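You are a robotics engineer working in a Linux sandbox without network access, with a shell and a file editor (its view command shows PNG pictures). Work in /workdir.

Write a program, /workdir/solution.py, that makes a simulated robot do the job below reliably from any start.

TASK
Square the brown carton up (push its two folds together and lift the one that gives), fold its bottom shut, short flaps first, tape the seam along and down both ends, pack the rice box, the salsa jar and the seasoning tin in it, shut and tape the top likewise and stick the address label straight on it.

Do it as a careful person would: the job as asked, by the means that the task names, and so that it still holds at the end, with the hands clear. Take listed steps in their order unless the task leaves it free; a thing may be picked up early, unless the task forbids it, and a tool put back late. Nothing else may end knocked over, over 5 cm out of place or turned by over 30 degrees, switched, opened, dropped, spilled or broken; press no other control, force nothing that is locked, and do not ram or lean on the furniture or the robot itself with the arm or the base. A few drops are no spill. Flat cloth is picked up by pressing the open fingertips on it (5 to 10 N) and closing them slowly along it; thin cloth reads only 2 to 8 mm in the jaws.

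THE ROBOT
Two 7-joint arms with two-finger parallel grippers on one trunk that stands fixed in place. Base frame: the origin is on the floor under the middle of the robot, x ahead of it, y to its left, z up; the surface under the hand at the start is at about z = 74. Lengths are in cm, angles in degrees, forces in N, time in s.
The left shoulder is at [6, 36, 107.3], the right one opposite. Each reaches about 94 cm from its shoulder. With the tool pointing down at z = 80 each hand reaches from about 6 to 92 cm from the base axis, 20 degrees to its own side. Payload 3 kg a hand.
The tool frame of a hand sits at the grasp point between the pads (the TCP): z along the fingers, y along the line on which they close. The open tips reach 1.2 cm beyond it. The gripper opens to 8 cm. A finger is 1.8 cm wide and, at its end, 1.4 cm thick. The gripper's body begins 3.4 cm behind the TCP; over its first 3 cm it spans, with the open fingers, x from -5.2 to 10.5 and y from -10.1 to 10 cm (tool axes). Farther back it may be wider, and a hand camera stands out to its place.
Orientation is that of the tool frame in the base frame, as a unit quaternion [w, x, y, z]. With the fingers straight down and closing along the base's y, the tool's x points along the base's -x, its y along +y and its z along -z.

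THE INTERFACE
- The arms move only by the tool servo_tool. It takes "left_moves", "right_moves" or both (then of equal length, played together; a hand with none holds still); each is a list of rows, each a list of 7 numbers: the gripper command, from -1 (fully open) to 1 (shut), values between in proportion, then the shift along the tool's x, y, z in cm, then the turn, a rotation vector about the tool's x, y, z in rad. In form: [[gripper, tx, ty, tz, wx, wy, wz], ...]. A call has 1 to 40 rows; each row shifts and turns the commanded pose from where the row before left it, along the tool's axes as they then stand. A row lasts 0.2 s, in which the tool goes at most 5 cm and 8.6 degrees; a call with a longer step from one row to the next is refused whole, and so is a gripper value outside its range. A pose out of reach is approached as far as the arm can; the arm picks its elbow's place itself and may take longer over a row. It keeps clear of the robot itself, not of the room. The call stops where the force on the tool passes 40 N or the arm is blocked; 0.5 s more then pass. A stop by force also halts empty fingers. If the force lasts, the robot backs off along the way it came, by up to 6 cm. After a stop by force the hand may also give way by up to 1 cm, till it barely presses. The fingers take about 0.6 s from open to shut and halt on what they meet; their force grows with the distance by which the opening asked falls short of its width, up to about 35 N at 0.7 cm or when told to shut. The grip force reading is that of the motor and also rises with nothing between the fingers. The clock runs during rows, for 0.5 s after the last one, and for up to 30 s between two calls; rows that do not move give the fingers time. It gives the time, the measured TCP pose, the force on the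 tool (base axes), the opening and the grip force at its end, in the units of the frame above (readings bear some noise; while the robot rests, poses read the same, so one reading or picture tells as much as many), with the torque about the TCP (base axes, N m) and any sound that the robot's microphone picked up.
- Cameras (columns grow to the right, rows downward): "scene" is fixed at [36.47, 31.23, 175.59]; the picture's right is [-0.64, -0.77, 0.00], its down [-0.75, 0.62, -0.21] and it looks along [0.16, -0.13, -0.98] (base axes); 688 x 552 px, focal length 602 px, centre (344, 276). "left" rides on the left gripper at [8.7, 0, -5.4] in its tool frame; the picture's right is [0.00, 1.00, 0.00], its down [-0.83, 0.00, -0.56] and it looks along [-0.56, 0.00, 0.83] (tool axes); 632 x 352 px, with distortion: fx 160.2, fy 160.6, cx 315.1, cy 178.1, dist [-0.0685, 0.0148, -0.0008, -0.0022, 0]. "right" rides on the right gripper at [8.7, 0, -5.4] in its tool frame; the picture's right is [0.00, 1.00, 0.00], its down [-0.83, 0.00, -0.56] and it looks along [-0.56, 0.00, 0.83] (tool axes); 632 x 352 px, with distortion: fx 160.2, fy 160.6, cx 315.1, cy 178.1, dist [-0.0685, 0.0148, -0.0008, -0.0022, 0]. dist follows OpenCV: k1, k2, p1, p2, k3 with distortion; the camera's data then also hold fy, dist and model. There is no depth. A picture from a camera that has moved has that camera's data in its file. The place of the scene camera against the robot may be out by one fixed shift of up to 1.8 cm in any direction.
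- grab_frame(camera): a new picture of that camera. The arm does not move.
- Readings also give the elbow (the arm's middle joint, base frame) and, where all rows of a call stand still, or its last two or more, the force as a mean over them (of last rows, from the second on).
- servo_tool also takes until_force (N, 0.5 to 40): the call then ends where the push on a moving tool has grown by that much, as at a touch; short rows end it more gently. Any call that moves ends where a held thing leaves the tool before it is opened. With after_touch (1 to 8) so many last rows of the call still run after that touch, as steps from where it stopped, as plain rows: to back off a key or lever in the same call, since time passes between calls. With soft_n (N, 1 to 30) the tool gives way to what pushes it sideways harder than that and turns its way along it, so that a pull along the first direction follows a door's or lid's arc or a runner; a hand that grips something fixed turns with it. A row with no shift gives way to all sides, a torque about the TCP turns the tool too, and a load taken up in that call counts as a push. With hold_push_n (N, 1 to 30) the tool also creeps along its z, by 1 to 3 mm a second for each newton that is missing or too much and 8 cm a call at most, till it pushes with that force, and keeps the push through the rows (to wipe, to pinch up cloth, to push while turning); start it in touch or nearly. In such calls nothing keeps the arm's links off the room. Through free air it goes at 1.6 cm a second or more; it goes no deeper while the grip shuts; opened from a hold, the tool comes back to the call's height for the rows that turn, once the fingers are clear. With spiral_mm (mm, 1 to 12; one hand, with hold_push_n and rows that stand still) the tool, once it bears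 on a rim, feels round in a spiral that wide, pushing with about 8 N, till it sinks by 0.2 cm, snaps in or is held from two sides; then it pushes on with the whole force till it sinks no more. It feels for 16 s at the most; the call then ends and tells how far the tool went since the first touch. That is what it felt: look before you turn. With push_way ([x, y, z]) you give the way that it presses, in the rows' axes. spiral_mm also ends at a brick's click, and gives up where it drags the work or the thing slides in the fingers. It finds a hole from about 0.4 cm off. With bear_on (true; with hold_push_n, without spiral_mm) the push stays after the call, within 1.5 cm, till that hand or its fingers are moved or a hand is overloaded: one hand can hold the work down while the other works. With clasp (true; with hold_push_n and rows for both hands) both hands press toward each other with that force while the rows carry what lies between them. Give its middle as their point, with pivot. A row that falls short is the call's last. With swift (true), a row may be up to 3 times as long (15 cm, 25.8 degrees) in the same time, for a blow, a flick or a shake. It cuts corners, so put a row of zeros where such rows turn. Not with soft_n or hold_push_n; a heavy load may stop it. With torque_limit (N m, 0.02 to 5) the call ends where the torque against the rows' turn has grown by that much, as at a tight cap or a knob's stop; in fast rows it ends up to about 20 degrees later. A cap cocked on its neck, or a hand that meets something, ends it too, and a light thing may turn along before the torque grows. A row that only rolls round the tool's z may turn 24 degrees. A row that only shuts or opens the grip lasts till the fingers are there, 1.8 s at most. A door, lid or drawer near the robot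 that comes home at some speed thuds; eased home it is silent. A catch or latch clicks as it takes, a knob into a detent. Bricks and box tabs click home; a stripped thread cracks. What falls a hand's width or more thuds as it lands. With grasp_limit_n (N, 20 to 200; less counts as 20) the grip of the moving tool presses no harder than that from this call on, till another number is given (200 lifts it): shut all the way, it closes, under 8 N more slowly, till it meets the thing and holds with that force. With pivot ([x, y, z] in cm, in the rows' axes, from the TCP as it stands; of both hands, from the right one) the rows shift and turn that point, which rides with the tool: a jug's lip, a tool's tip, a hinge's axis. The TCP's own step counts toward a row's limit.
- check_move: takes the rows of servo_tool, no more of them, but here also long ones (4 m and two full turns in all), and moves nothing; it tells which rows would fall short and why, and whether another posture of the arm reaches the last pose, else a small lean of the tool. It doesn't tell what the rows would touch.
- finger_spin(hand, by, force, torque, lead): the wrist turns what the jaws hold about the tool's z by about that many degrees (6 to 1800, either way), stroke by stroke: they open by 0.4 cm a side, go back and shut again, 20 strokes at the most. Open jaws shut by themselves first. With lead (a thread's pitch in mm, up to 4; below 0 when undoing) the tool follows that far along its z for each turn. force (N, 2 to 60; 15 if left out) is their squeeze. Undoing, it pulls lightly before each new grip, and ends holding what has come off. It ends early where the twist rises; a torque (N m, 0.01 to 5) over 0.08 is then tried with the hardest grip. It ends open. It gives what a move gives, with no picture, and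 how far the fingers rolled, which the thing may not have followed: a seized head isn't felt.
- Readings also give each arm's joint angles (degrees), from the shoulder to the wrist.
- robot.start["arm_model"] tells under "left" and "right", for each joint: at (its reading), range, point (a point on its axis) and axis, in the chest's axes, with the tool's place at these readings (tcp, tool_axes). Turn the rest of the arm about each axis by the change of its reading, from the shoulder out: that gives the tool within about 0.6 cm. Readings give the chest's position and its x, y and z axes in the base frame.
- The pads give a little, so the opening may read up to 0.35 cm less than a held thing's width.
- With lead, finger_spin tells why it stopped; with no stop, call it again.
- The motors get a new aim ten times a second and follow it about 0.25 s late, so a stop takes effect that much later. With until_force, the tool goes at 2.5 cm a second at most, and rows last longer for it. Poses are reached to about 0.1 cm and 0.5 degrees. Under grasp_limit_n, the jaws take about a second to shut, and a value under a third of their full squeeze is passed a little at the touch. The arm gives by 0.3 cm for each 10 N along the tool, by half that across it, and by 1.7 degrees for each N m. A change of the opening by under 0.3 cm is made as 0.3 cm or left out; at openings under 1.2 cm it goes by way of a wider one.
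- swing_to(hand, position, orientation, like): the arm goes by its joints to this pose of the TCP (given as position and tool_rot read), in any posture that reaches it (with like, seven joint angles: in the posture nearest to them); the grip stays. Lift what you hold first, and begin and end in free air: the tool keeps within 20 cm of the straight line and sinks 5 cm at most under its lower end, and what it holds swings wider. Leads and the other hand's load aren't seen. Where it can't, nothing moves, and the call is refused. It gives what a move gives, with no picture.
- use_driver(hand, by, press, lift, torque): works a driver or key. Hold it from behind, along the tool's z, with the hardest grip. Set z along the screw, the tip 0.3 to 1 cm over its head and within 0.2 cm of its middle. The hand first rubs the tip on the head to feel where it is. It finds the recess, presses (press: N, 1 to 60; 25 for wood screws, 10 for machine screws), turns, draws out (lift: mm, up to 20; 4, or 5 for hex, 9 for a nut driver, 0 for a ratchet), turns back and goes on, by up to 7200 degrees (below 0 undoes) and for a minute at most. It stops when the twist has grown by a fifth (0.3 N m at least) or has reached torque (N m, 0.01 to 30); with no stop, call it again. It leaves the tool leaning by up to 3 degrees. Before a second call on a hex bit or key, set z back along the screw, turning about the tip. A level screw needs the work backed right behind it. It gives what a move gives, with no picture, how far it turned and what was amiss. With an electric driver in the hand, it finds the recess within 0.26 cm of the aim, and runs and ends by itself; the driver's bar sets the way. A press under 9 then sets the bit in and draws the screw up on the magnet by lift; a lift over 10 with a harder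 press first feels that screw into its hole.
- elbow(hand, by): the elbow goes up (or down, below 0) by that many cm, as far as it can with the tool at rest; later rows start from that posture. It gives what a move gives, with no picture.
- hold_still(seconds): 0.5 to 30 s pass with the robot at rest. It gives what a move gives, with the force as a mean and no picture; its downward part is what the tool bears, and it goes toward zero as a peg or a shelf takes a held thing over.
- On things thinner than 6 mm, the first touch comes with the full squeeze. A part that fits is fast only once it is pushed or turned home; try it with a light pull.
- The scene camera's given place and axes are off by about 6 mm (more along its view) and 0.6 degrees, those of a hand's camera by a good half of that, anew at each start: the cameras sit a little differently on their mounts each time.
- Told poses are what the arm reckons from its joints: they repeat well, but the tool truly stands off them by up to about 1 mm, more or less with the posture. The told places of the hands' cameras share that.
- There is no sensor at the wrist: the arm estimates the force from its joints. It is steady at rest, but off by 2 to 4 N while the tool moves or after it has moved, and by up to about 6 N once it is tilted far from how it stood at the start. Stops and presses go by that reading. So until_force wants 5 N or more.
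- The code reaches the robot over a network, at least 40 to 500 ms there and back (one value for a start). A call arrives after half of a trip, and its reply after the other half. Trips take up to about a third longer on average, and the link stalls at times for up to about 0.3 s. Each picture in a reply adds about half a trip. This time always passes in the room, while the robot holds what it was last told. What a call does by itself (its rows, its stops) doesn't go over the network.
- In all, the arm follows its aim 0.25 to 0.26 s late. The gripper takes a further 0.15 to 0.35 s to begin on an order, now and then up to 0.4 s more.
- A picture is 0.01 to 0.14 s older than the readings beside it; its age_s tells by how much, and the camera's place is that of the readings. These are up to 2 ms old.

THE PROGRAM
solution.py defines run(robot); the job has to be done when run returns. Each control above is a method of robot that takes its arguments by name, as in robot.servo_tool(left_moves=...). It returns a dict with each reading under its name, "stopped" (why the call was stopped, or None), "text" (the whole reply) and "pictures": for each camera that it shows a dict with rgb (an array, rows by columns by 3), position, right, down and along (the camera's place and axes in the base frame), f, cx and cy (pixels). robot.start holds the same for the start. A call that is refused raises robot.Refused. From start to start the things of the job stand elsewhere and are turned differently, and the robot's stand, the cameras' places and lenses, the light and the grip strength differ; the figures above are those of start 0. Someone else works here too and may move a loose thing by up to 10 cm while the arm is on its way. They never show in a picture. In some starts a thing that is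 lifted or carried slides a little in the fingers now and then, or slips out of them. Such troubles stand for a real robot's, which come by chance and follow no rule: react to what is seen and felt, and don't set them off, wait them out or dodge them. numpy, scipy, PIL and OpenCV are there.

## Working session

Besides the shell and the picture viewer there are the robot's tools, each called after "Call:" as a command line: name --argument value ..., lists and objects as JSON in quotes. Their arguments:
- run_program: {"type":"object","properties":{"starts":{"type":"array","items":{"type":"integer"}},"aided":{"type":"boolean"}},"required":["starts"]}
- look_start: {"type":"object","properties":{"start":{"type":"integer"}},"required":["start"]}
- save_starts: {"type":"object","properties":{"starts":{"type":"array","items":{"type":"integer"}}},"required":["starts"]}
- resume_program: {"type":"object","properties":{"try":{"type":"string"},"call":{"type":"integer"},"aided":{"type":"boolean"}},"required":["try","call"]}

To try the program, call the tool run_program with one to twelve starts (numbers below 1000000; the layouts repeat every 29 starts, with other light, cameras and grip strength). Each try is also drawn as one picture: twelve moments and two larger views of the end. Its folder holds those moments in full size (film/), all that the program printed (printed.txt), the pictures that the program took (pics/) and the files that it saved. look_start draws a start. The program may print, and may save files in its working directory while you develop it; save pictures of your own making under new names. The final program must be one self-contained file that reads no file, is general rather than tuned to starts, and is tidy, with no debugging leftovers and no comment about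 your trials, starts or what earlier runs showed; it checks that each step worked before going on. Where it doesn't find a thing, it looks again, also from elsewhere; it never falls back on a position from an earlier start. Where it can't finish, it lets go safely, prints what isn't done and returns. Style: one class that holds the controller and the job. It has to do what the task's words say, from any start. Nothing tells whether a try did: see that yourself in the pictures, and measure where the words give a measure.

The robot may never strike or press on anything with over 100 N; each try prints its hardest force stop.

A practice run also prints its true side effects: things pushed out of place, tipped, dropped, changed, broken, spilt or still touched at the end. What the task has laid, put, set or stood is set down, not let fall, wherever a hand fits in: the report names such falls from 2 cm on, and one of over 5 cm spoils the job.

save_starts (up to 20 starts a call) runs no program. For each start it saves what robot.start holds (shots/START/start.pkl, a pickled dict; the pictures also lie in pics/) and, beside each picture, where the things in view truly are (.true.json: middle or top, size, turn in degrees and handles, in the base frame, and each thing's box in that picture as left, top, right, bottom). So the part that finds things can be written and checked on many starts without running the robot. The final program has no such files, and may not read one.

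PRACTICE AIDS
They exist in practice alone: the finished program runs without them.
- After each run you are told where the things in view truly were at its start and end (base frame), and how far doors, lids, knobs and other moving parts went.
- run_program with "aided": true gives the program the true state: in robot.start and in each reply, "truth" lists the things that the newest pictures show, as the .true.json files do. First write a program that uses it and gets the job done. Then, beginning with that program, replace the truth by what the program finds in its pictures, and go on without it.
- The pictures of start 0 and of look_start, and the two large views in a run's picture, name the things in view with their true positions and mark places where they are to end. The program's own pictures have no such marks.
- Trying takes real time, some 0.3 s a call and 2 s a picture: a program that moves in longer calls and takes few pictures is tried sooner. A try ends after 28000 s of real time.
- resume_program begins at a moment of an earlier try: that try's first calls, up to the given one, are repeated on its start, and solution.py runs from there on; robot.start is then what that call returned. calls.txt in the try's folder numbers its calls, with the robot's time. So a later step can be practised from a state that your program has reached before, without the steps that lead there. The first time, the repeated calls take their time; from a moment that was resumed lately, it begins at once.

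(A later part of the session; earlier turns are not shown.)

Call:
run_program --starts '[29,44,46,51,52,53,54,55,56,57]' --aided true

```text
start 29: the program ran to its end; ended at 1096 s after 637 calls; force stops 0; side effects: none; picture: runs/085_start29/film.png
truly, at the start (base frame, cm): brown carton middle [46.5, 24.0, 74.2], turned -90.0 degrees; rice box middle [39.5, 56.7, 77.6], turned 18.0 degrees; brown carton inside top [42.0, 24.0, 82.3], turned -90.0 degrees; salsa jar middle [36.0, -9.8, 77.5], turned -90.0 degrees; seasoning tin middle [43.1, 47.5, 77.7], turned 86.0 degrees; address label middle [57.0, 53.0, 81.5], turned -90.0 degrees; label feeder middle [59.6, 53.0, 77.7], turned -90.0 degrees; brown carton back wall middle [46.5, 8.0, 75.1], turned to 178.0 degrees (shut 90.0, open 0.0); brown carton back top flap middle [55.6, 8.0, 75.1], turned to 0.0 degrees (shut 90.0, open 0.0); brown carton back bottom flap middle [37.4, 8.0, 75.1], turned to 0.0 degrees (shut 90.0, open 0.0); brown carton front top flap middle [55.6, 24.0, 74.2], turned to 0.0 degrees (shut 90.0, open 0.0); brown carton left wall middle [46.5, 27.5, 74.8], turned to 2.0 degrees (shut 90.0, open 0.0); brown carton front bottom flap middle [37.4, 24.0, 74.2], turned to 0.0 degrees (shut 90.0, open 0.0); brown carton left top flap middle [55.2, 27.5, 74.8], turned to 0.0 degrees (shut 90.0, open 0.0); brown carton left bottom flap middle [37.8, 27.5, 74.8], turned to 0.0 degrees (shut 90.0, open 0.0); red tape gun middle [50.4, -18.1, 76.9], turned 10.0 degrees
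truly, at the end (base frame, cm): brown carton middle [50.2, 21.7, 79.2], turned 11.0 degrees; address label middle [51.5, 17.6, 84.5], turned -78.0 degrees; brown carton front top flap middle [51.0, 17.7, 84.3], turned to 90.0 degrees (shut 90.0, open 0.0); brown carton back top flap middle [52.5, 9.6, 84.3], turned to 89.7 degrees (shut 90.0, open 0.0); brown carton left top flap middle [44.3, 12.2, 83.9], turned to 89.7 degrees (shut 90.0, open 0.0); brown carton back wall middle [53.3, 5.7, 79.2], turned to 90.1 degrees (shut 90.0, open 0.0); brown carton right top flap middle [59.2, 15.2, 83.9], turned to 89.7 degrees (shut 90.0, open 0.0); red tape gun middle [50.4, -17.9, 76.9], turned 11.0 degrees; brown carton left wall middle [40.3, 11.4, 79.2], turned to 89.9 degrees (shut 90.0, open 0.0); label feeder middle [59.6, 53.0, 77.7], turned -90.0 degrees
truly, parts that move: brown carton back wall turns from 90 (shut) to 0 (open) degrees: 178 at the start, 45 to 178 on the way, 90.1 at the end; brown carton back top flap turns from 90 (shut) to 0 (open) degrees: 0 at the start, -42.2 to 90.1 on the way, 89.7 at the end; brown carton back bottom flap turns from 90 (shut) to 0 (open) degrees: 0 at the start, 0 to 90.3 on the way, 90 at the end; brown carton front top flap turns from 90 (shut) to 0 (open) degrees: 0 at the start, -43.4 to 90 on the way, 90 at the end; brown carton left wall turns from 90 (shut) to 0 (open) degrees: 2 at the start, 2 to 135 on the way, 89.9 at the end; brown carton front bottom flap turns from 90 (shut) to 0 (open) degrees: 0 at the start, 0 to 90.3 on the way, 90 at the end; brown carton left top flap turns from 90 (shut) to 0 (open) degrees: 0 at the start, -83.4 to 93.2 on the way, 89.7 at the end; brown carton left bottom flap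 turns from 90 (shut) to 0 (open) degrees: 0 at the start, 0 to 162 on the way, 89.7 at the end
all done
4@94:it is out of reach | 4@115:notdone | 4@145:it is out of reach | 4@165:notdone | 9@328:stopped (left hand): the held thing left the tool; the comma | 9@338:notdone

start 44: the program ran to its end; ended at 1134 s after 565 calls; force stops 0; side effects: none; picture: runs/085_start44/film.png
truly, at the start (base frame, cm): rice box middle [83.7, 5.6, 77.6], turned -152.0 degrees; brown carton inside top [61.9, -20.1, 82.3], turned -116.0 degrees; salsa jar middle [34.0, -43.3, 77.5], turned -112.0 degrees; seasoning tin middle [84.8, -29.3, 77.7], turned -70.0 degrees; address label middle [89.6, -13.5, 81.5], turned -98.0 degrees; red tape gun middle [39.0, -63.6, 76.9], turned -12.0 degrees; brown carton back bottom flap middle [50.7, -32.4, 75.1], turned to 0.0 degrees (shut 90.0, open 0.0); brown carton back wall middle [58.9, -36.4, 75.1], turned to 178.0 degrees (shut 90.0, open 0.0); brown carton back top flap middle [67.1, -40.5, 75.1], turned to 0.0 degrees (shut 90.0, open 0.0); brown carton left bottom flap middle [59.6, -15.1, 74.8], turned to 0.0 degrees (shut 90.0, open 0.0); brown carton front bottom flap middle [57.7, -18.1, 74.2], turned to 0.0 degrees (shut 90.0, open 0.0)
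truly, at the end (base frame, cm): brown carton middle [59.0, -15.8, 79.2], turned 13.0 degrees; address label middle [59.5, -19.5, 84.6], turned -77.0 degrees; brown carton back top flap middle [61.9, -27.8, 84.5], turned to 87.9 degrees (shut 90.0, open 0.0); brown carton left top flap middle [53.5, -25.5, 83.9], turned to 89.6 degrees (shut 90.0, open 0.0); brown carton back wall middle [62.8, -31.7, 79.2], turned to 90.3 degrees (shut 90.0, open 0.0); brown carton front top flap middle [59.9, -19.8, 84.4], turned to 88.3 degrees (shut 90.0, open 0.0); brown carton left wall middle [49.5, -26.4, 79.2], turned to 89.7 degrees (shut 90.0, open 0.0); brown carton right top flap middle [68.3, -22.1, 83.9], turned to 89.6 degrees (shut 90.0, open 0.0); red tape gun middle [39.0, -63.4, 76.9], turned -12.0 degrees; brown carton right wall middle [72.3, -21.1, 79.2], turned to 89.7 degrees (shut 90.0, open 0.0)
truly, parts that move: brown carton back bottom flap turns from 90 (shut) to 0 (open) degrees: 0 at the start, 0 to 90.3 on the way, 90 at the end; brown carton back wall turns from 90 (shut) to 0 (open) degrees: 178 at the start, 45 to 178 on the way, 90.3 at the end; brown carton back top flap turns from 90 (shut) to 0 (open) degrees: 0 at the start, -42.3 to 88.4 on the way, 87.9 at the end; brown carton left bottom flap turns from 90 (shut) to 0 (open) degrees: 0 at the start, 0 to 164.4 on the way, 89.7 at the end; brown carton front bottom flap turns from 90 (shut) to 0 (open) degrees: 0 at the start, 0 to 90.3 on the way, 90 at the end; brown carton left wall turns from 90 (shut) to 0 (open) degrees: 2 at the start, 2 to 135 on the way, 89.7 at the end; brown carton left top flap turns from 90 (shut) to 0 (open) degrees: 0 at the start, -83.2 to 90.2 on the way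, 89.6 at the end; brown carton front top flap turns from 90 (shut) to 0 (open) degrees: 0 at the start, -41.6 to 88.3 on the way, 88.3 at the end
all done

start 46: the program ran to its end; ended at 1007 s after 566 calls; force stops 0; side effects: seasoning tin was let fall 3 cm into its place; picture: runs/085_start46/film.png
truly, at the start (base frame, cm): rice box middle [31.6, 51.9, 77.6], turned -25.0 degrees; brown carton inside top [42.9, 27.0, 82.3], turned -80.0 degrees; salsa jar middle [31.2, -6.7, 77.5], turned -119.0 degrees; seasoning tin middle [38.8, 43.9, 77.7], turned 166.0 degrees; address label middle [56.0, 51.2, 81.5], turned -83.0 degrees; brown carton back wall middle [50.0, 12.0, 75.1], turned to 178.0 degrees (shut 90.0, open 0.0); brown carton back bottom flap middle [41.0, 10.5, 75.1], turned to 0.0 degrees (shut 90.0, open 0.0); brown carton back top flap middle [59.0, 13.6, 75.1], turned to 0.0 degrees (shut 90.0, open 0.0); label feeder middle [58.5, 51.6, 77.7], turned -83.0 degrees; brown carton front bottom flap middle [38.3, 26.3, 74.2], turned to 0.0 degrees (shut 90.0, open 0.0); brown carton left bottom flap middle [38.1, 29.8, 74.8], turned to 0.0 degrees (shut 90.0, open 0.0); brown carton left wall middle [46.7, 31.3, 74.8], turned to 2.0 degrees (shut 90.0, open 0.0); brown carton front top flap middle [56.3, 29.3, 74.2], turned to 0.0 degrees (shut 90.0, open 0.0); red tape gun middle [54.2, -16.3, 76.9], turned 22.0 degrees; brown carton left top flap middle [55.4, 32.7, 74.8], turned to 0.0 degrees (shut 90.0, open 0.0); leaflet middle [79.5, 19.9, 87.3], turned -78.0 degrees
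truly, at the end (base frame, cm): brown carton middle [49.7, 23.4, 79.2], turned 12.0 degrees; address label middle [50.6, 19.3, 84.5], turned -78.0 degrees; brown carton front top flap middle [50.6, 19.4, 84.3], turned to 90.1 degrees (shut 90.0, open 0.0); brown carton back top flap middle [52.5, 11.4, 84.3], turned to 89.8 degrees (shut 90.0, open 0.0); brown carton left top flap middle [44.1, 13.9, 83.9], turned to 89.8 degrees (shut 90.0, open 0.0); brown carton back wall middle [53.3, 7.4, 79.2], turned to 91.0 degrees (shut 90.0, open 0.0); brown carton right top flap middle [59.0, 16.9, 83.9], turned to 89.8 degrees (shut 90.0, open 0.0); red tape gun middle [54.5, -16.0, 76.9], turned 23.0 degrees; brown carton left wall middle [40.1, 13.0, 79.2], turned to 89.0 degrees (shut 90.0, open 0.0); label feeder middle [58.5, 51.6, 77.7], turned -83.0 degrees
truly, parts that move: brown carton back wall turns from 90 (shut) to 0 (open) degrees: 178 at the start, 45 to 178 on the way, 91 at the end; brown carton back bottom flap turns from 90 (shut) to 0 (open) degrees: 0 at the start, 0 to 90.3 on the way, 90 at the end; brown carton back top flap turns from 90 (shut) to 0 (open) degrees: 0 at the start, -42.6 to 90.3 on the way, 89.8 at the end; brown carton front bottom flap turns from 90 (shut) to 0 (open) degrees: 0 at the start, 0 to 90.3 on the way, 90 at the end; brown carton left bottom flap turns from 90 (shut) to 0 (open) degrees: 0 at the start, 0 to 160.7 on the way, 89.7 at the end; brown carton left wall turns from 90 (shut) to 0 (open) degrees: 2 at the start, 2 to 135 on the way, 89 at the end; brown carton front top flap turns from 90 (shut) to 0 (open) degrees: 0 at the start, -42.6 to 90.2 on the way, 90.1 at the end; brown carton left top flap turns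 from 90 (shut) to 0 (open) degrees: 0 at the start, -81.9 to 93 on the way, 89.8 at the end
all done
1@32:stopped in row 9 (left hand): the held thing left the tool;  | 1@43:notdone

start 51: the program ran to its end; ended at 859 s after 497 calls; force stops 0; side effects: none; picture: runs/085_start51/film.png
truly, at the start (base frame, cm): rice box middle [45.4, 45.2, 77.6], turned 130.0 degrees; brown carton inside top [52.0, 19.0, 82.3], turned -90.0 degrees; salsa jar middle [46.0, -14.8, 77.5], turned -90.0 degrees; seasoning tin middle [64.6, 37.7, 77.7], turned -99.0 degrees; address label middle [67.0, 48.0, 81.5], turned -90.0 degrees; brown carton back wall middle [56.5, 3.0, 75.1], turned to 178.0 degrees (shut 90.0, open 0.0); brown carton back top flap middle [65.6, 3.0, 75.1], turned to 0.0 degrees (shut 90.0, open 0.0); brown carton back bottom flap middle [47.4, 3.0, 75.1], turned to 0.0 degrees (shut 90.0, open 0.0); red tape gun middle [60.4, -23.1, 76.9], turned 10.0 degrees; brown carton left bottom flap middle [47.8, 22.5, 74.8], turned to 0.0 degrees (shut 90.0, open 0.0); brown carton front top flap middle [65.6, 19.0, 74.2], turned to 0.0 degrees (shut 90.0, open 0.0); brown carton front bottom flap middle [47.4, 19.0, 74.2], turned to 0.0 degrees (shut 90.0, open 0.0); brown carton left wall middle [56.5, 22.5, 74.8], turned to 2.0 degrees (shut 90.0, open 0.0); brown carton left top flap middle [65.2, 22.5, 74.8], turned to 0.0 degrees (shut 90.0, open 0.0); label feeder middle [69.6, 48.0, 77.7], turned -90.0 degrees
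truly, at the end (base frame, cm): brown carton middle [52.0, 23.5, 79.2], turned 12.0 degrees; address label middle [53.4, 19.5, 84.5], turned -79.0 degrees; brown carton front top flap middle [52.8, 19.5, 84.3], turned to 89.4 degrees (shut 90.0, open 0.0); brown carton back top flap middle [54.5, 11.5, 84.4], turned to 88.8 degrees (shut 90.0, open 0.0); brown carton left top flap middle [46.2, 14.0, 83.9], turned to 89.7 degrees (shut 90.0, open 0.0); brown carton right top flap middle [61.1, 17.0, 83.9], turned to 89.7 degrees (shut 90.0, open 0.0); brown carton back wall middle [55.3, 7.5, 79.2], turned to 90.2 degrees (shut 90.0, open 0.0); brown carton left wall middle [42.2, 13.1, 79.2], turned to 89.8 degrees (shut 90.0, open 0.0); red tape gun middle [60.4, -23.0, 76.9], turned 10.0 degrees; label feeder middle [69.6, 48.0, 77.7], turned -90.0 degrees
truly, parts that move: brown carton back wall turns from 90 (shut) to 0 (open) degrees: 178 at the start, 45 to 178 on the way, 90.2 at the end; brown carton back top flap turns from 90 (shut) to 0 (open) degrees: 0 at the start, -42.1 to 89.2 on the way, 88.8 at the end; brown carton back bottom flap turns from 90 (shut) to 0 (open) degrees: 0 at the start, 0 to 90.3 on the way, 90 at the end; brown carton left bottom flap turns from 90 (shut) to 0 (open) degrees: 0 at the start, 0 to 162.3 on the way, 89.7 at the end; brown carton front top flap turns from 90 (shut) to 0 (open) degrees: 0 at the start, -41.9 to 90 on the way, 89.4 at the end; brown carton front bottom flap turns from 90 (shut) to 0 (open) degrees: 0 at the start, 0 to 90.3 on the way, 90 at the end; brown carton left wall turns from 90 (shut) to 0 (open) degrees: 2 at the start, 2 to 135 on the way, 89.8 at the end; brown carton left top flap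 turns from 90 (shut) to 0 (open) degrees: 0 at the start, -82 to 92.3 on the way, 89.7 at the end
all done

start 52: the program ran to its end; ended at 246 s after 132 calls; force stops 0; side effects: none; picture: runs/085_start52/film.png
truly, at the start (base frame, cm): rice box middle [68.8, 39.2, 77.6], turned 45.0 degrees; brown carton inside top [56.3, 19.9, 82.3], turned -93.0 degrees; salsa jar middle [59.4, -12.9, 77.5], turned -101.0 degrees; seasoning tin middle [55.4, 38.4, 77.7], turned -75.0 degrees; address label middle [82.0, 38.7, 81.5], turned -78.0 degrees; brown carton back wall middle [59.8, 3.7, 75.1], turned to 178.0 degrees (shut 90.0, open 0.0); brown carton back top flap middle [68.9, 3.2, 75.1], turned to 0.0 degrees (shut 90.0, open 0.0); brown carton back bottom flap middle [50.7, 4.2, 75.1], turned to 0.0 degrees (shut 90.0, open 0.0); brown carton left bottom flap middle [52.2, 23.7, 74.8], turned to 0.0 degrees (shut 90.0, open 0.0); brown carton front bottom flap middle [51.6, 20.2, 74.2], turned to 0.0 degrees (shut 90.0, open 0.0); brown carton front top flap middle [69.8, 19.2, 74.2], turned to 0.0 degrees (shut 90.0, open 0.0); red tape gun middle [67.5, -26.3, 76.9], turned 12.0 degrees; brown carton left wall middle [60.9, 23.2, 74.8], turned to 2.0 degrees (shut 90.0, open 0.0); brown carton left top flap middle [69.6, 22.7, 74.8], turned to 0.0 degrees (shut 90.0, open 0.0); leaflet middle [99.2, 7.1, 87.3], turned -100.0 degrees
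truly, at the end (base frame, cm): brown carton middle [61.0, 21.5, 85.5], turned -92.0 degrees; rice box middle [68.8, 39.2, 77.6], turned 45.0 degrees; salsa jar middle [77.9, -12.0, 77.5], turned -101.0 degrees; seasoning tin middle [55.4, 38.4, 77.7], turned -75.0 degrees; address label middle [82.0, 38.7, 81.5], turned -78.0 degrees; brown carton left bottom flap middle [52.0, 16.3, 97.0], turned to 0.0 degrees (shut 90.0, open 0.0); brown carton left wall middle [60.7, 16.0, 97.0], turned to 76.9 degrees (shut 90.0, open 0.0); brown carton left top flap middle [69.5, 15.6, 97.0], turned to 0.0 degrees (shut 90.0, open 0.0); brown carton front bottom flap middle [51.8, 21.9, 85.5], turned to 0.0 degrees (shut 90.0, open 0.0); brown carton back bottom flap middle [51.2, 5.5, 85.6], turned to 0.0 degrees (shut 90.0, open 0.0); brown carton front top flap middle [70.1, 21.2, 85.5], turned to 0.1 degrees (shut 90.0, open 0.0); brown carton back wall middle [60.3, 5.2, 85.6], turned to 103.1 degrees (shut 90.0, open 0.0); brown carton back top flap middle [69.5, 4.9, 85.6], turned to 0.0 degrees (shut 90.0, open 0.0)
truly, parts that move: brown carton back wall turns from 90 (shut) to 0 (open) degrees: 178 at the start, 45 to 178 on the way, 103.1 at the end; brown carton back top flap turns from 90 (shut) to 0 (open) degrees: 0 at the start, 0 to 0 on the way, 0 at the end; brown carton back bottom flap turns from 90 (shut) to 0 (open) degrees: 0 at the start, 0 to 0 on the way, 0 at the end; brown carton left bottom flap turns from 90 (shut) to 0 (open) degrees: 0 at the start, 0 to 0 on the way, 0 at the end; brown carton front bottom flap turns from 90 (shut) to 0 (open) degrees: 0 at the start, 0 to 0 on the way, 0 at the end; brown carton front top flap turns from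 90 (shut) to 0 (open) degrees: 0 at the start, 0 to 0.1 on the way, 0.1 at the end; brown carton left wall turns from 90 (shut) to 0 (open) degrees: 2 at the start, 2 to 135 on the way, 76.9 at the end; brown carton left top flap turns from 90 (shut) to 0 (open) degrees: 0 at the start, 0 to 0 on the way, 0 at the end
FAILED 2 stand it on its top there is no room for it within reach
2@79:there is no room for it within reach | 2@87:notdone | 2@87:there is no room for it within reach | 2@95:notdone | 2@95:there is no room for it within reach | 2@103:notdone | 2@103:there is no room for it within reach | 2@112:notdone

start 53: the program ran to its end; ended at 922 s after 516 calls; force stops 1, the hardest at 40 N; side effects: parcel label is still touched; picture: runs/085_start53/film.png
truly, at the start (base frame, cm): rice box middle [38.1, 49.1, 77.6], turned 136.0 degrees; brown carton inside top [39.9, 23.8, 82.3], turned -96.0 degrees; salsa jar middle [37.1, -7.0, 77.5], turned -84.0 degrees; seasoning tin middle [40.8, 39.8, 77.7], turned 17.0 degrees; address label middle [47.2, 51.2, 81.5], turned -52.0 degrees; brown carton back top flap middle [51.6, 6.4, 75.1], turned to 0.0 degrees (shut 90.0, open 0.0); brown carton back wall middle [42.5, 7.4, 75.1], turned to 178.0 degrees (shut 90.0, open 0.0); label feeder middle [49.2, 52.8, 77.7], turned -52.0 degrees; brown carton back bottom flap middle [33.4, 8.4, 75.1], turned to 0.0 degrees (shut 90.0, open 0.0); red tape gun middle [58.4, -13.2, 76.9], turned 30.0 degrees; brown carton front top flap middle [53.4, 22.2, 74.2], turned to 0.0 degrees (shut 90.0, open 0.0); brown carton left top flap middle [53.4, 25.8, 74.8], turned to 0.0 degrees (shut 90.0, open 0.0); brown carton left wall middle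 [44.7, 26.8, 74.8], turned to 2.0 degrees (shut 90.0, open 0.0); brown carton front bottom flap middle [35.2, 24.3, 74.2], turned to 0.0 degrees (shut 90.0, open 0.0); brown carton left bottom flap middle [36.0, 27.7, 74.8], turned to 0.0 degrees (shut 90.0, open 0.0); leaflet middle [76.3, 25.4, 87.3], turned -76.0 degrees
truly, at the end (base frame, cm): brown carton middle [46.9, 22.8, 79.2], turned 18.0 degrees; address label middle [43.6, 30.2, 106.4], turned 9.0 degrees; brown carton front top flap middle [48.1, 19.0, 84.3], turned to 90.0 degrees (shut 90.0, open 0.0); brown carton back top flap middle [51.3, 11.3, 84.3], turned to 89.9 degrees (shut 90.0, open 0.0); brown carton left top flap middle [42.5, 12.9, 83.9], turned to 89.8 degrees (shut 90.0, open 0.0); brown carton right top flap middle [57.0, 17.4, 83.9], turned to 89.8 degrees (shut 90.0, open 0.0); brown carton back wall middle [52.6, 7.5, 79.2], turned to 92.3 degrees (shut 90.0, open 0.0); red tape gun middle [58.4, -13.1, 76.9], turned 32.0 degrees; brown carton left wall middle [38.6, 11.5, 79.2], turned to 87.7 degrees (shut 90.0, open 0.0); label feeder middle [49.2, 52.8, 77.7], turned -52.0 degrees; brown carton right wall middle [60.8, 18.8, 79.2], turned to 87.7 degrees (shut 90.0, open 0.0); leaflet middle [76.3, 25.3, 87.3], turned -76.0 degrees
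truly, parts that move: brown carton back top flap turns from 90 (shut) to 0 (open) degrees: 0 at the start, -42.3 to 90.1 on the way, 89.9 at the end; brown carton back wall turns from 90 (shut) to 0 (open) degrees: 178 at the start, 45 to 178 on the way, 92.3 at the end; brown carton back bottom flap turns from 90 (shut) to 0 (open) degrees: 0 at the start, 0 to 90.3 on the way, 90 at the end; brown carton front top flap turns from 90 (shut) to 0 (open) degrees: 0 at the start, -42.6 to 90.1 on the way, 90 at the end; brown carton left top flap turns from 90 (shut) to 0 (open) degrees: 0 at the start, -83.1 to 91.8 on the way, 89.8 at the end; brown carton left wall turns from 90 (shut) to 0 (open) degrees: 2 at the start, 2 to 135 on the way, 87.7 at the end; brown carton front bottom flap turns from 90 (shut) to 0 (open) degrees: 0 at the start, 0 to 90.3 on the way, 90 at the end; brown carton left bottom flap turns from 90 (shut) to 0 (open) degrees: 0 at the start, 0 to 163.1 on the way, 89.7 at the end
FAILED 16 press the label down TypeError("'NoneType' object is not subscriptable")
9@276:stopped in row 7 (left hand): the held thing left the tool;  | 9@287:notdone | 15@491:stopped in row 1 (left hand): the force on the tool passed i | 15@499:notdone | 15@505:the label is not where it was

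start 54: the program ran to its end; ended at 914 s after 498 calls; force stops 0; side effects: none; picture: runs/085_start54/film.png
truly, at the start (base frame, cm): rice box middle [44.1, 41.6, 77.6], turned 166.0 degrees; brown carton inside top [52.0, 19.0, 82.3], turned -90.0 degrees; salsa jar middle [46.0, -14.8, 77.5], turned -90.0 degrees; seasoning tin middle [44.0, 50.2, 77.7], turned 0.0 degrees; address label middle [67.0, 48.0, 81.5], turned -90.0 degrees; brown carton back top flap middle [65.6, 3.0, 75.1], turned to 0.0 degrees (shut 90.0, open 0.0); brown carton back wall middle [56.5, 3.0, 75.1], turned to 178.0 degrees (shut 90.0, open 0.0); brown carton back bottom flap middle [47.4, 3.0, 75.1], turned to 0.0 degrees (shut 90.0, open 0.0); brown carton front top flap middle [65.6, 19.0, 74.2], turned to 0.0 degrees (shut 90.0, open 0.0); brown carton left top flap middle [65.2, 22.5, 74.8], turned to 0.0 degrees (shut 90.0, open 0.0); brown carton left wall middle [56.5, 22.5, 74.8], turned to 2.0 degrees (shut 90.0, open 0.0); red tape gun middle [60.4, -23.1, 76.9], turned 10.0 degrees; brown carton front bottom flap middle [47.4, 19.0, 74.2], turned to 0.0 degrees (shut 90.0, open 0.0); brown carton left bottom flap middle [47.8, 22.5, 74.8], turned to 0.0 degrees (shut 90.0, open 0.0); label feeder middle [69.6, 48.0, 77.7], turned -90.0 degrees; leaflet middle [97.9, 11.0, 87.3], turned -90.0 degrees
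truly, at the end (base frame, cm): brown carton middle [52.0, 21.7, 79.2], turned 10.0 degrees; address label middle [53.0, 17.6, 84.5], turned -79.0 degrees; brown carton front top flap middle [52.7, 17.7, 84.3], turned to 90.1 degrees (shut 90.0, open 0.0); brown carton back top flap middle [54.7, 9.7, 84.3], turned to 89.8 degrees (shut 90.0, open 0.0); brown carton left top flap middle [46.2, 12.5, 83.9], turned to 89.8 degrees (shut 90.0, open 0.0); brown carton back wall middle [55.4, 5.7, 79.2], turned to 92.3 degrees (shut 90.0, open 0.0); brown carton right top flap middle [61.2, 14.9, 83.9], turned to 89.8 degrees (shut 90.0, open 0.0); brown carton left wall middle [42.2, 11.6, 79.2], turned to 87.7 degrees (shut 90.0, open 0.0); red tape gun middle [60.7, -22.9, 76.9], turned 11.0 degrees; label feeder middle [69.6, 48.0, 77.7], turned -90.0 degrees
truly, parts that move: brown carton back top flap turns from 90 (shut) to 0 (open) degrees: 0 at the start, -42 to 90.3 on the way, 89.8 at the end; brown carton back wall turns from 90 (shut) to 0 (open) degrees: 178 at the start, 45 to 178 on the way, 92.3 at the end; brown carton back bottom flap turns from 90 (shut) to 0 (open) degrees: 0 at the start, 0 to 90.3 on the way, 90 at the end; brown carton front top flap turns from 90 (shut) to 0 (open) degrees: 0 at the start, -42.9 to 90.3 on the way, 90.1 at the end; brown carton left top flap turns from 90 (shut) to 0 (open) degrees: 0 at the start, -82.8 to 93 on the way, 89.8 at the end; brown carton left wall turns from 90 (shut) to 0 (open) degrees: 2 at the start, 2 to 135 on the way, 87.7 at the end; brown carton front bottom flap turns from 90 (shut) to 0 (open) degrees: 0 at the start, 0 to 90.3 on the way, 90 at the end; brown carton left bottom flap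 turns from 90 (shut) to 0 (open) degrees: 0 at the start, 0 to 161.7 on the way, 89.7 at the end
all done

start 55: the program ran to its end; ended at 371 s after 112 calls; force stops 0; side effects: none; picture: runs/085_start55/film.png
truly, at the start (base frame, cm): rice box middle [48.1, 52.9, 77.6], turned -84.0 degrees; brown carton inside top [57.9, 25.5, 82.3], turned -96.0 degrees; salsa jar middle [39.7, -4.8, 77.5], turned 30.0 degrees; seasoning tin middle [42.3, 31.7, 77.7], turned -136.0 degrees; address label middle [59.8, 47.1, 81.5], turned -98.0 degrees; label feeder middle [62.3, 46.7, 77.7], turned -98.0 degrees; brown carton back bottom flap middle [51.5, 10.1, 75.1], turned to 0.0 degrees (shut 90.0, open 0.0); brown carton left bottom flap middle [54.1, 29.5, 74.8], turned to 0.0 degrees (shut 90.0, open 0.0); brown carton back wall middle [60.6, 9.1, 75.1], turned to 178.0 degrees (shut 90.0, open 0.0); brown carton front bottom flap middle [53.3, 26.0, 74.2], turned to 0.0 degrees (shut 90.0, open 0.0); brown carton left wall middle [62.8, 28.5, 74.8], turned to 2.0 degrees (shut 90.0, open 0.0); brown carton back top flap middle [69.6, 8.1, 75.1], turned to 0.0 degrees (shut 90.0, open 0.0)
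truly, at the end (base frame, cm): brown carton middle [62.6, 26.3, 85.7], turned -96.0 degrees; rice box middle [48.1, 52.9, 77.6], turned -84.0 degrees; salsa jar middle [39.7, -4.8, 77.5], turned 30.0 degrees; seasoning tin middle [40.1, -17.8, 77.7], turned -135.0 degrees; address label middle [59.8, 47.1, 81.5], turned -98.0 degrees; brown carton left bottom flap middle [53.3, 20.8, 97.3], turned to 0.0 degrees (shut 90.0, open 0.0); brown carton left wall middle [62.0, 19.9, 97.3], turned to 81.0 degrees (shut 90.0, open 0.0); brown carton left top flap middle [70.7, 19.0, 97.3], turned to 0.0 degrees (shut 90.0, open 0.0); brown carton front bottom flap middle [53.6, 27.2, 85.7], turned to 0.0 degrees (shut 90.0, open 0.0); brown carton back bottom flap middle [51.8, 11.0, 85.8], turned to 0.0 degrees (shut 90.0, open 0.0); brown carton front top flap middle [71.7, 25.3, 85.7], turned to 0.1 degrees (shut 90.0, open 0.0); brown carton back wall middle [60.9, 10.0, 85.8], turned to 99.0 degrees (shut 90.0, open 0.0); label feeder middle [62.3, 46.7, 77.7], turned -98.0 degrees; brown carton back top flap middle [70.0, 9.0, 85.8], turned to 0.0 degrees (shut 90.0, open 0.0)
truly, parts that move: brown carton back bottom flap turns from 90 (shut) to 0 (open) degrees: 0 at the start, 0 to 0 on the way, 0 at the end; brown carton left bottom flap turns from 90 (shut) to 0 (open) degrees: 0 at the start, 0 to 0 on the way, 0 at the end; brown carton back wall turns from 90 (shut) to 0 (open) degrees: 178 at the start, 45 to 178 on the way, 99 at the end; brown carton front bottom flap turns from 90 (shut) to 0 (open) degrees: 0 at the start, 0 to 0 on the way, 0 at the end; brown carton left wall turns from 90 (shut) to 0 (open) degrees: 2 at the start, 2 to 135 on the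 way, 81 at the end; brown carton back top flap turns from 90 (shut) to 0 (open) degrees: 0 at the start, 0 to 0 on the way, 0 at the end; brown carton left top flap turns from 90 (shut) to 0 (open) degrees: 0 at the start, 0 to 0 on the way, 0 at the end; brown carton front top flap turns from 90 (shut) to 0 (open) degrees: 0 at the start, 0 to 0.1 on the way, 0.1 at the end
FAILED 2 stand it on its top there is no room for it within reach
2@58:there is no room for it within reach | 2@66:notdone | 2@66:there is no room for it within reach | 2@74:notdone | 2@74:there is no room for it within reach | 2@83:notdone | 2@83:there is no room for it within reach | 2@93:notdone

start 56: the program ran to its end; ended at 918 s after 532 calls; force stops 0; side effects: none; picture: runs/085_start56/film.png
truly, at the start (base frame, cm): rice box middle [64.1, 55.9, 77.6], turned 50.0 degrees; brown carton inside top [70.5, 28.2, 82.3], turned -117.0 degrees; salsa jar middle [59.4, -3.1, 77.5], turned -30.0 degrees; seasoning tin middle [55.4, 49.3, 77.7], turned 81.0 degrees; address label middle [77.8, 50.7, 81.5], turned -125.0 degrees; brown carton left bottom flap middle [68.3, 33.3, 74.8], turned to 0.0 degrees (shut 90.0, open 0.0); brown carton right bottom flap middle [57.9, 12.8, 74.5], turned to -0.0 degrees (shut 90.0, open 0.0); brown carton front bottom flap middle [66.4, 30.4, 74.2], turned to 0.0 degrees (shut 90.0, open 0.0); brown carton back wall middle [67.3, 12.0, 75.1], turned to 178.0 degrees (shut 90.0, open 0.0); brown carton back bottom flap middle [59.2, 16.1, 75.1], turned to 0.0 degrees (shut 90.0, open 0.0); brown carton back top flap middle [75.5, 7.8, 75.1], turned to 0.0 degrees (shut 90.0, open 0.0); label feeder middle [79.9, 49.2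, 77.7], turned -125.0 degrees; brown carton left wall middle [76.1, 29.4, 74.8], turned to 2.0 degrees (shut 90.0, open 0.0)
truly, at the end (base frame, cm): brown carton middle [58.7, 21.4, 79.2], turned 4.0 degrees; address label middle [59.6, 17.3, 84.5], turned -85.0 degrees; brown carton front top flap middle [59.0, 17.3, 84.3], turned to 90.0 degrees (shut 90.0, open 0.0); brown carton left top flap middle [52.0, 12.8, 83.9], turned to 89.7 degrees (shut 90.0, open 0.0); brown carton back top flap middle [60.2, 9.2, 84.3], turned to 89.6 degrees (shut 90.0, open 0.0); brown carton right top flap middle [67.2, 13.7, 83.9], turned to 89.7 degrees (shut 90.0, open 0.0); brown carton back wall middle [60.6, 5.1, 79.2], turned to 92.3 degrees (shut 90.0, open 0.0); brown carton left wall middle [48.0, 12.3, 79.2], turned to 87.7 degrees (shut 90.0, open 0.0); brown carton right wall middle [71.3, 14.1, 79.2], turned to 87.7 degrees (shut 90.0, open 0.0)
truly, parts that move: brown carton left bottom flap turns from 90 (shut) to 0 (open) degrees: 0 at the start, 0 to 162.1 on the way, 89.7 at the end; brown carton right bottom flap turns from 90 (shut) to 0 (open) degrees: -0 at the start, -0 to 162.2 on the way, 89.7 at the end; brown carton front bottom flap turns from 90 (shut) to 0 (open) degrees: 0 at the start, 0 to 90.3 on the way, 90 at the end; brown carton back wall turns from 90 (shut) to 0 (open) degrees: 178 at the start, 45 to 178 on the way, 92.3 at the end; brown carton back bottom flap turns from 90 (shut) to 0 (open) degrees: 0 at the start, 0 to 90.3 on the way, 90 at the end; brown carton back top flap turns from 90 (shut) to 0 (open) degrees: 0 at the start, -42.2 to 90.1 on the way, 89.6 at the end; brown carton left wall turns from 90 (shut)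 to 0 (open) degrees: 2 at the start, 2 to 135 on the way, 87.7 at the end; brown carton front top flap turns from 90 (shut) to 0 (open) degrees: 0 at the start, -43.3 to 90 on the way, 90 at the end
all done

start 57: the program ran to its end; ended at 960 s after 512 calls; force stops 0; side effects: none; picture: runs/085_start57/film.png
truly, at the start (base frame, cm): rice box middle [50.7, 58.5, 77.6], turned -49.0 degrees; brown carton inside top [47.0, 24.0, 82.3], turned -90.0 degrees; salsa jar middle [41.0, -9.8, 77.5], turned -90.0 degrees; seasoning tin middle [65.2, 42.9, 77.7], turned -22.0 degrees; address label middle [62.0, 53.0, 81.5], turned -90.0 degrees; brown carton back bottom flap middle [42.4, 8.0, 75.1], turned to 0.0 degrees (shut 90.0, open 0.0); brown carton back wall middle [51.5, 8.0, 75.1], turned to 178.0 degrees (shut 90.0, open 0.0); brown carton left bottom flap middle [42.8, 27.5, 74.8], turned to 0.0 degrees (shut 90.0, open 0.0); brown carton front bottom flap middle [42.4, 24.0, 74.2], turned to 0.0 degrees (shut 90.0, open 0.0); brown carton back top flap middle [60.6, 8.0, 75.1], turned to 0.0 degrees (shut 90.0, open 0.0); brown carton left wall middle [51.5, 27.5, 74.8], turned to 2.0 degrees (shut 90.0, open 0.0); red tape gun middle [55.4, -18.1, 76.9], turned 10.0 degrees
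truly, at the end (base frame, cm): brown carton middle [52.1, 21.6, 79.2], turned 11.0 degrees; address label middle [52.7, 17.4, 84.5], turned -78.0 degrees; brown carton front top flap middle [52.9, 17.6, 84.3], turned to 90.1 degrees (shut 90.0, open 0.0); brown carton back top flap middle [54.6, 9.5, 84.3], turned to 89.8 degrees (shut 90.0, open 0.0); brown carton left top flap middle [46.3, 12.1, 83.9], turned to 89.8 degrees (shut 90.0, open 0.0); brown carton back wall middle [55.4, 5.5, 79.2], turned to 90.4 degrees (shut 90.0, open 0.0); brown carton right top flap middle [61.2, 15.0, 83.9], turned to 89.8 degrees (shut 90.0, open 0.0); red tape gun middle [55.5, -18.0, 76.9], turned 11.0 degrees; brown carton left wall middle [42.3, 11.3, 79.2], turned to 89.6 degrees (shut 90.0, open 0.0); label feeder middle [64.6, 53.0, 77.7], turned -90.0 degrees
truly, parts that move: brown carton back bottom flap turns from 90 (shut) to 0 (open) degrees: 0 at the start, 0 to 90.3 on the way, 90 at the end; brown carton back wall turns from 90 (shut) to 0 (open) degrees: 178 at the start, 45 to 178 on the way, 90.4 at the end; brown carton left bottom flap turns from 90 (shut) to 0 (open) degrees: 0 at the start, 0 to 163.4 on the way, 89.7 at the end; brown carton front bottom flap turns from 90 (shut) to 0 (open) degrees: 0 at the start, 0 to 90.3 on the way, 90 at the end; brown carton back top flap turns from 90 (shut) to 0 (open) degrees: 0 at the start, -42.3 to 90.2 on the way, 89.8 at the end; brown carton left wall turns from 90 (shut) to 0 (open) degrees: 2 at the start, 2 to 135 on the way, 89.6 at the end; brown carton left top flap turns from 90 (shut) to 0 (open) degrees: 0 at the start, -82.3 to 95.7 on the way, 89.8 at the end; brown carton front top flap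 turns from 90 (shut) to 0 (open) degrees: 0 at the start, -42.5 to 90.2 on the way, 90.1 at the end
all done
```

```bash
cd /workdir; ls; ls dev; wc -l src/*; ls -d tries/085* 2>/dev/null || ls -d */085* 
```

```text
dev
pics
runs
shots
solution.py
src
start0
__pycache__
base.py
build.py
data.py
diag.py
ed.py
ev.py
ex.py
f1.py
go.sh
iktest.py
kin.py
last.py
lay.py
lay2.py
lg
map.py
mkset.py
mont.py
off.py
plan.py
py
see.py
shots.py
t_enter.py
t_fit.py
t_label.py
t_lid.py
t_packed.py
t_plan.py
t_search.py
t_survey.py
t_table.py
t_tape.py
t_tape2.py
t_tape3.py
t_why.py
tl
vs.py
vset.py
vw.py
walls.py
x_dev.py
x_reach.py
x_survey.py
x_topple.py
  164 src/a_head.py
  103 src/a_models.py
  299 src/b_sight.py
  289 src/b_ways.py
  339 src/c_motion.py
  554 src/d_job.py
 1748 total
runs/085_start29
runs/085_start44
runs/085_start46
runs/085_start51
runs/085_start52
runs/085_start53
runs/085_start54
runs/085_start55
runs/085_start56
runs/085_start57
```

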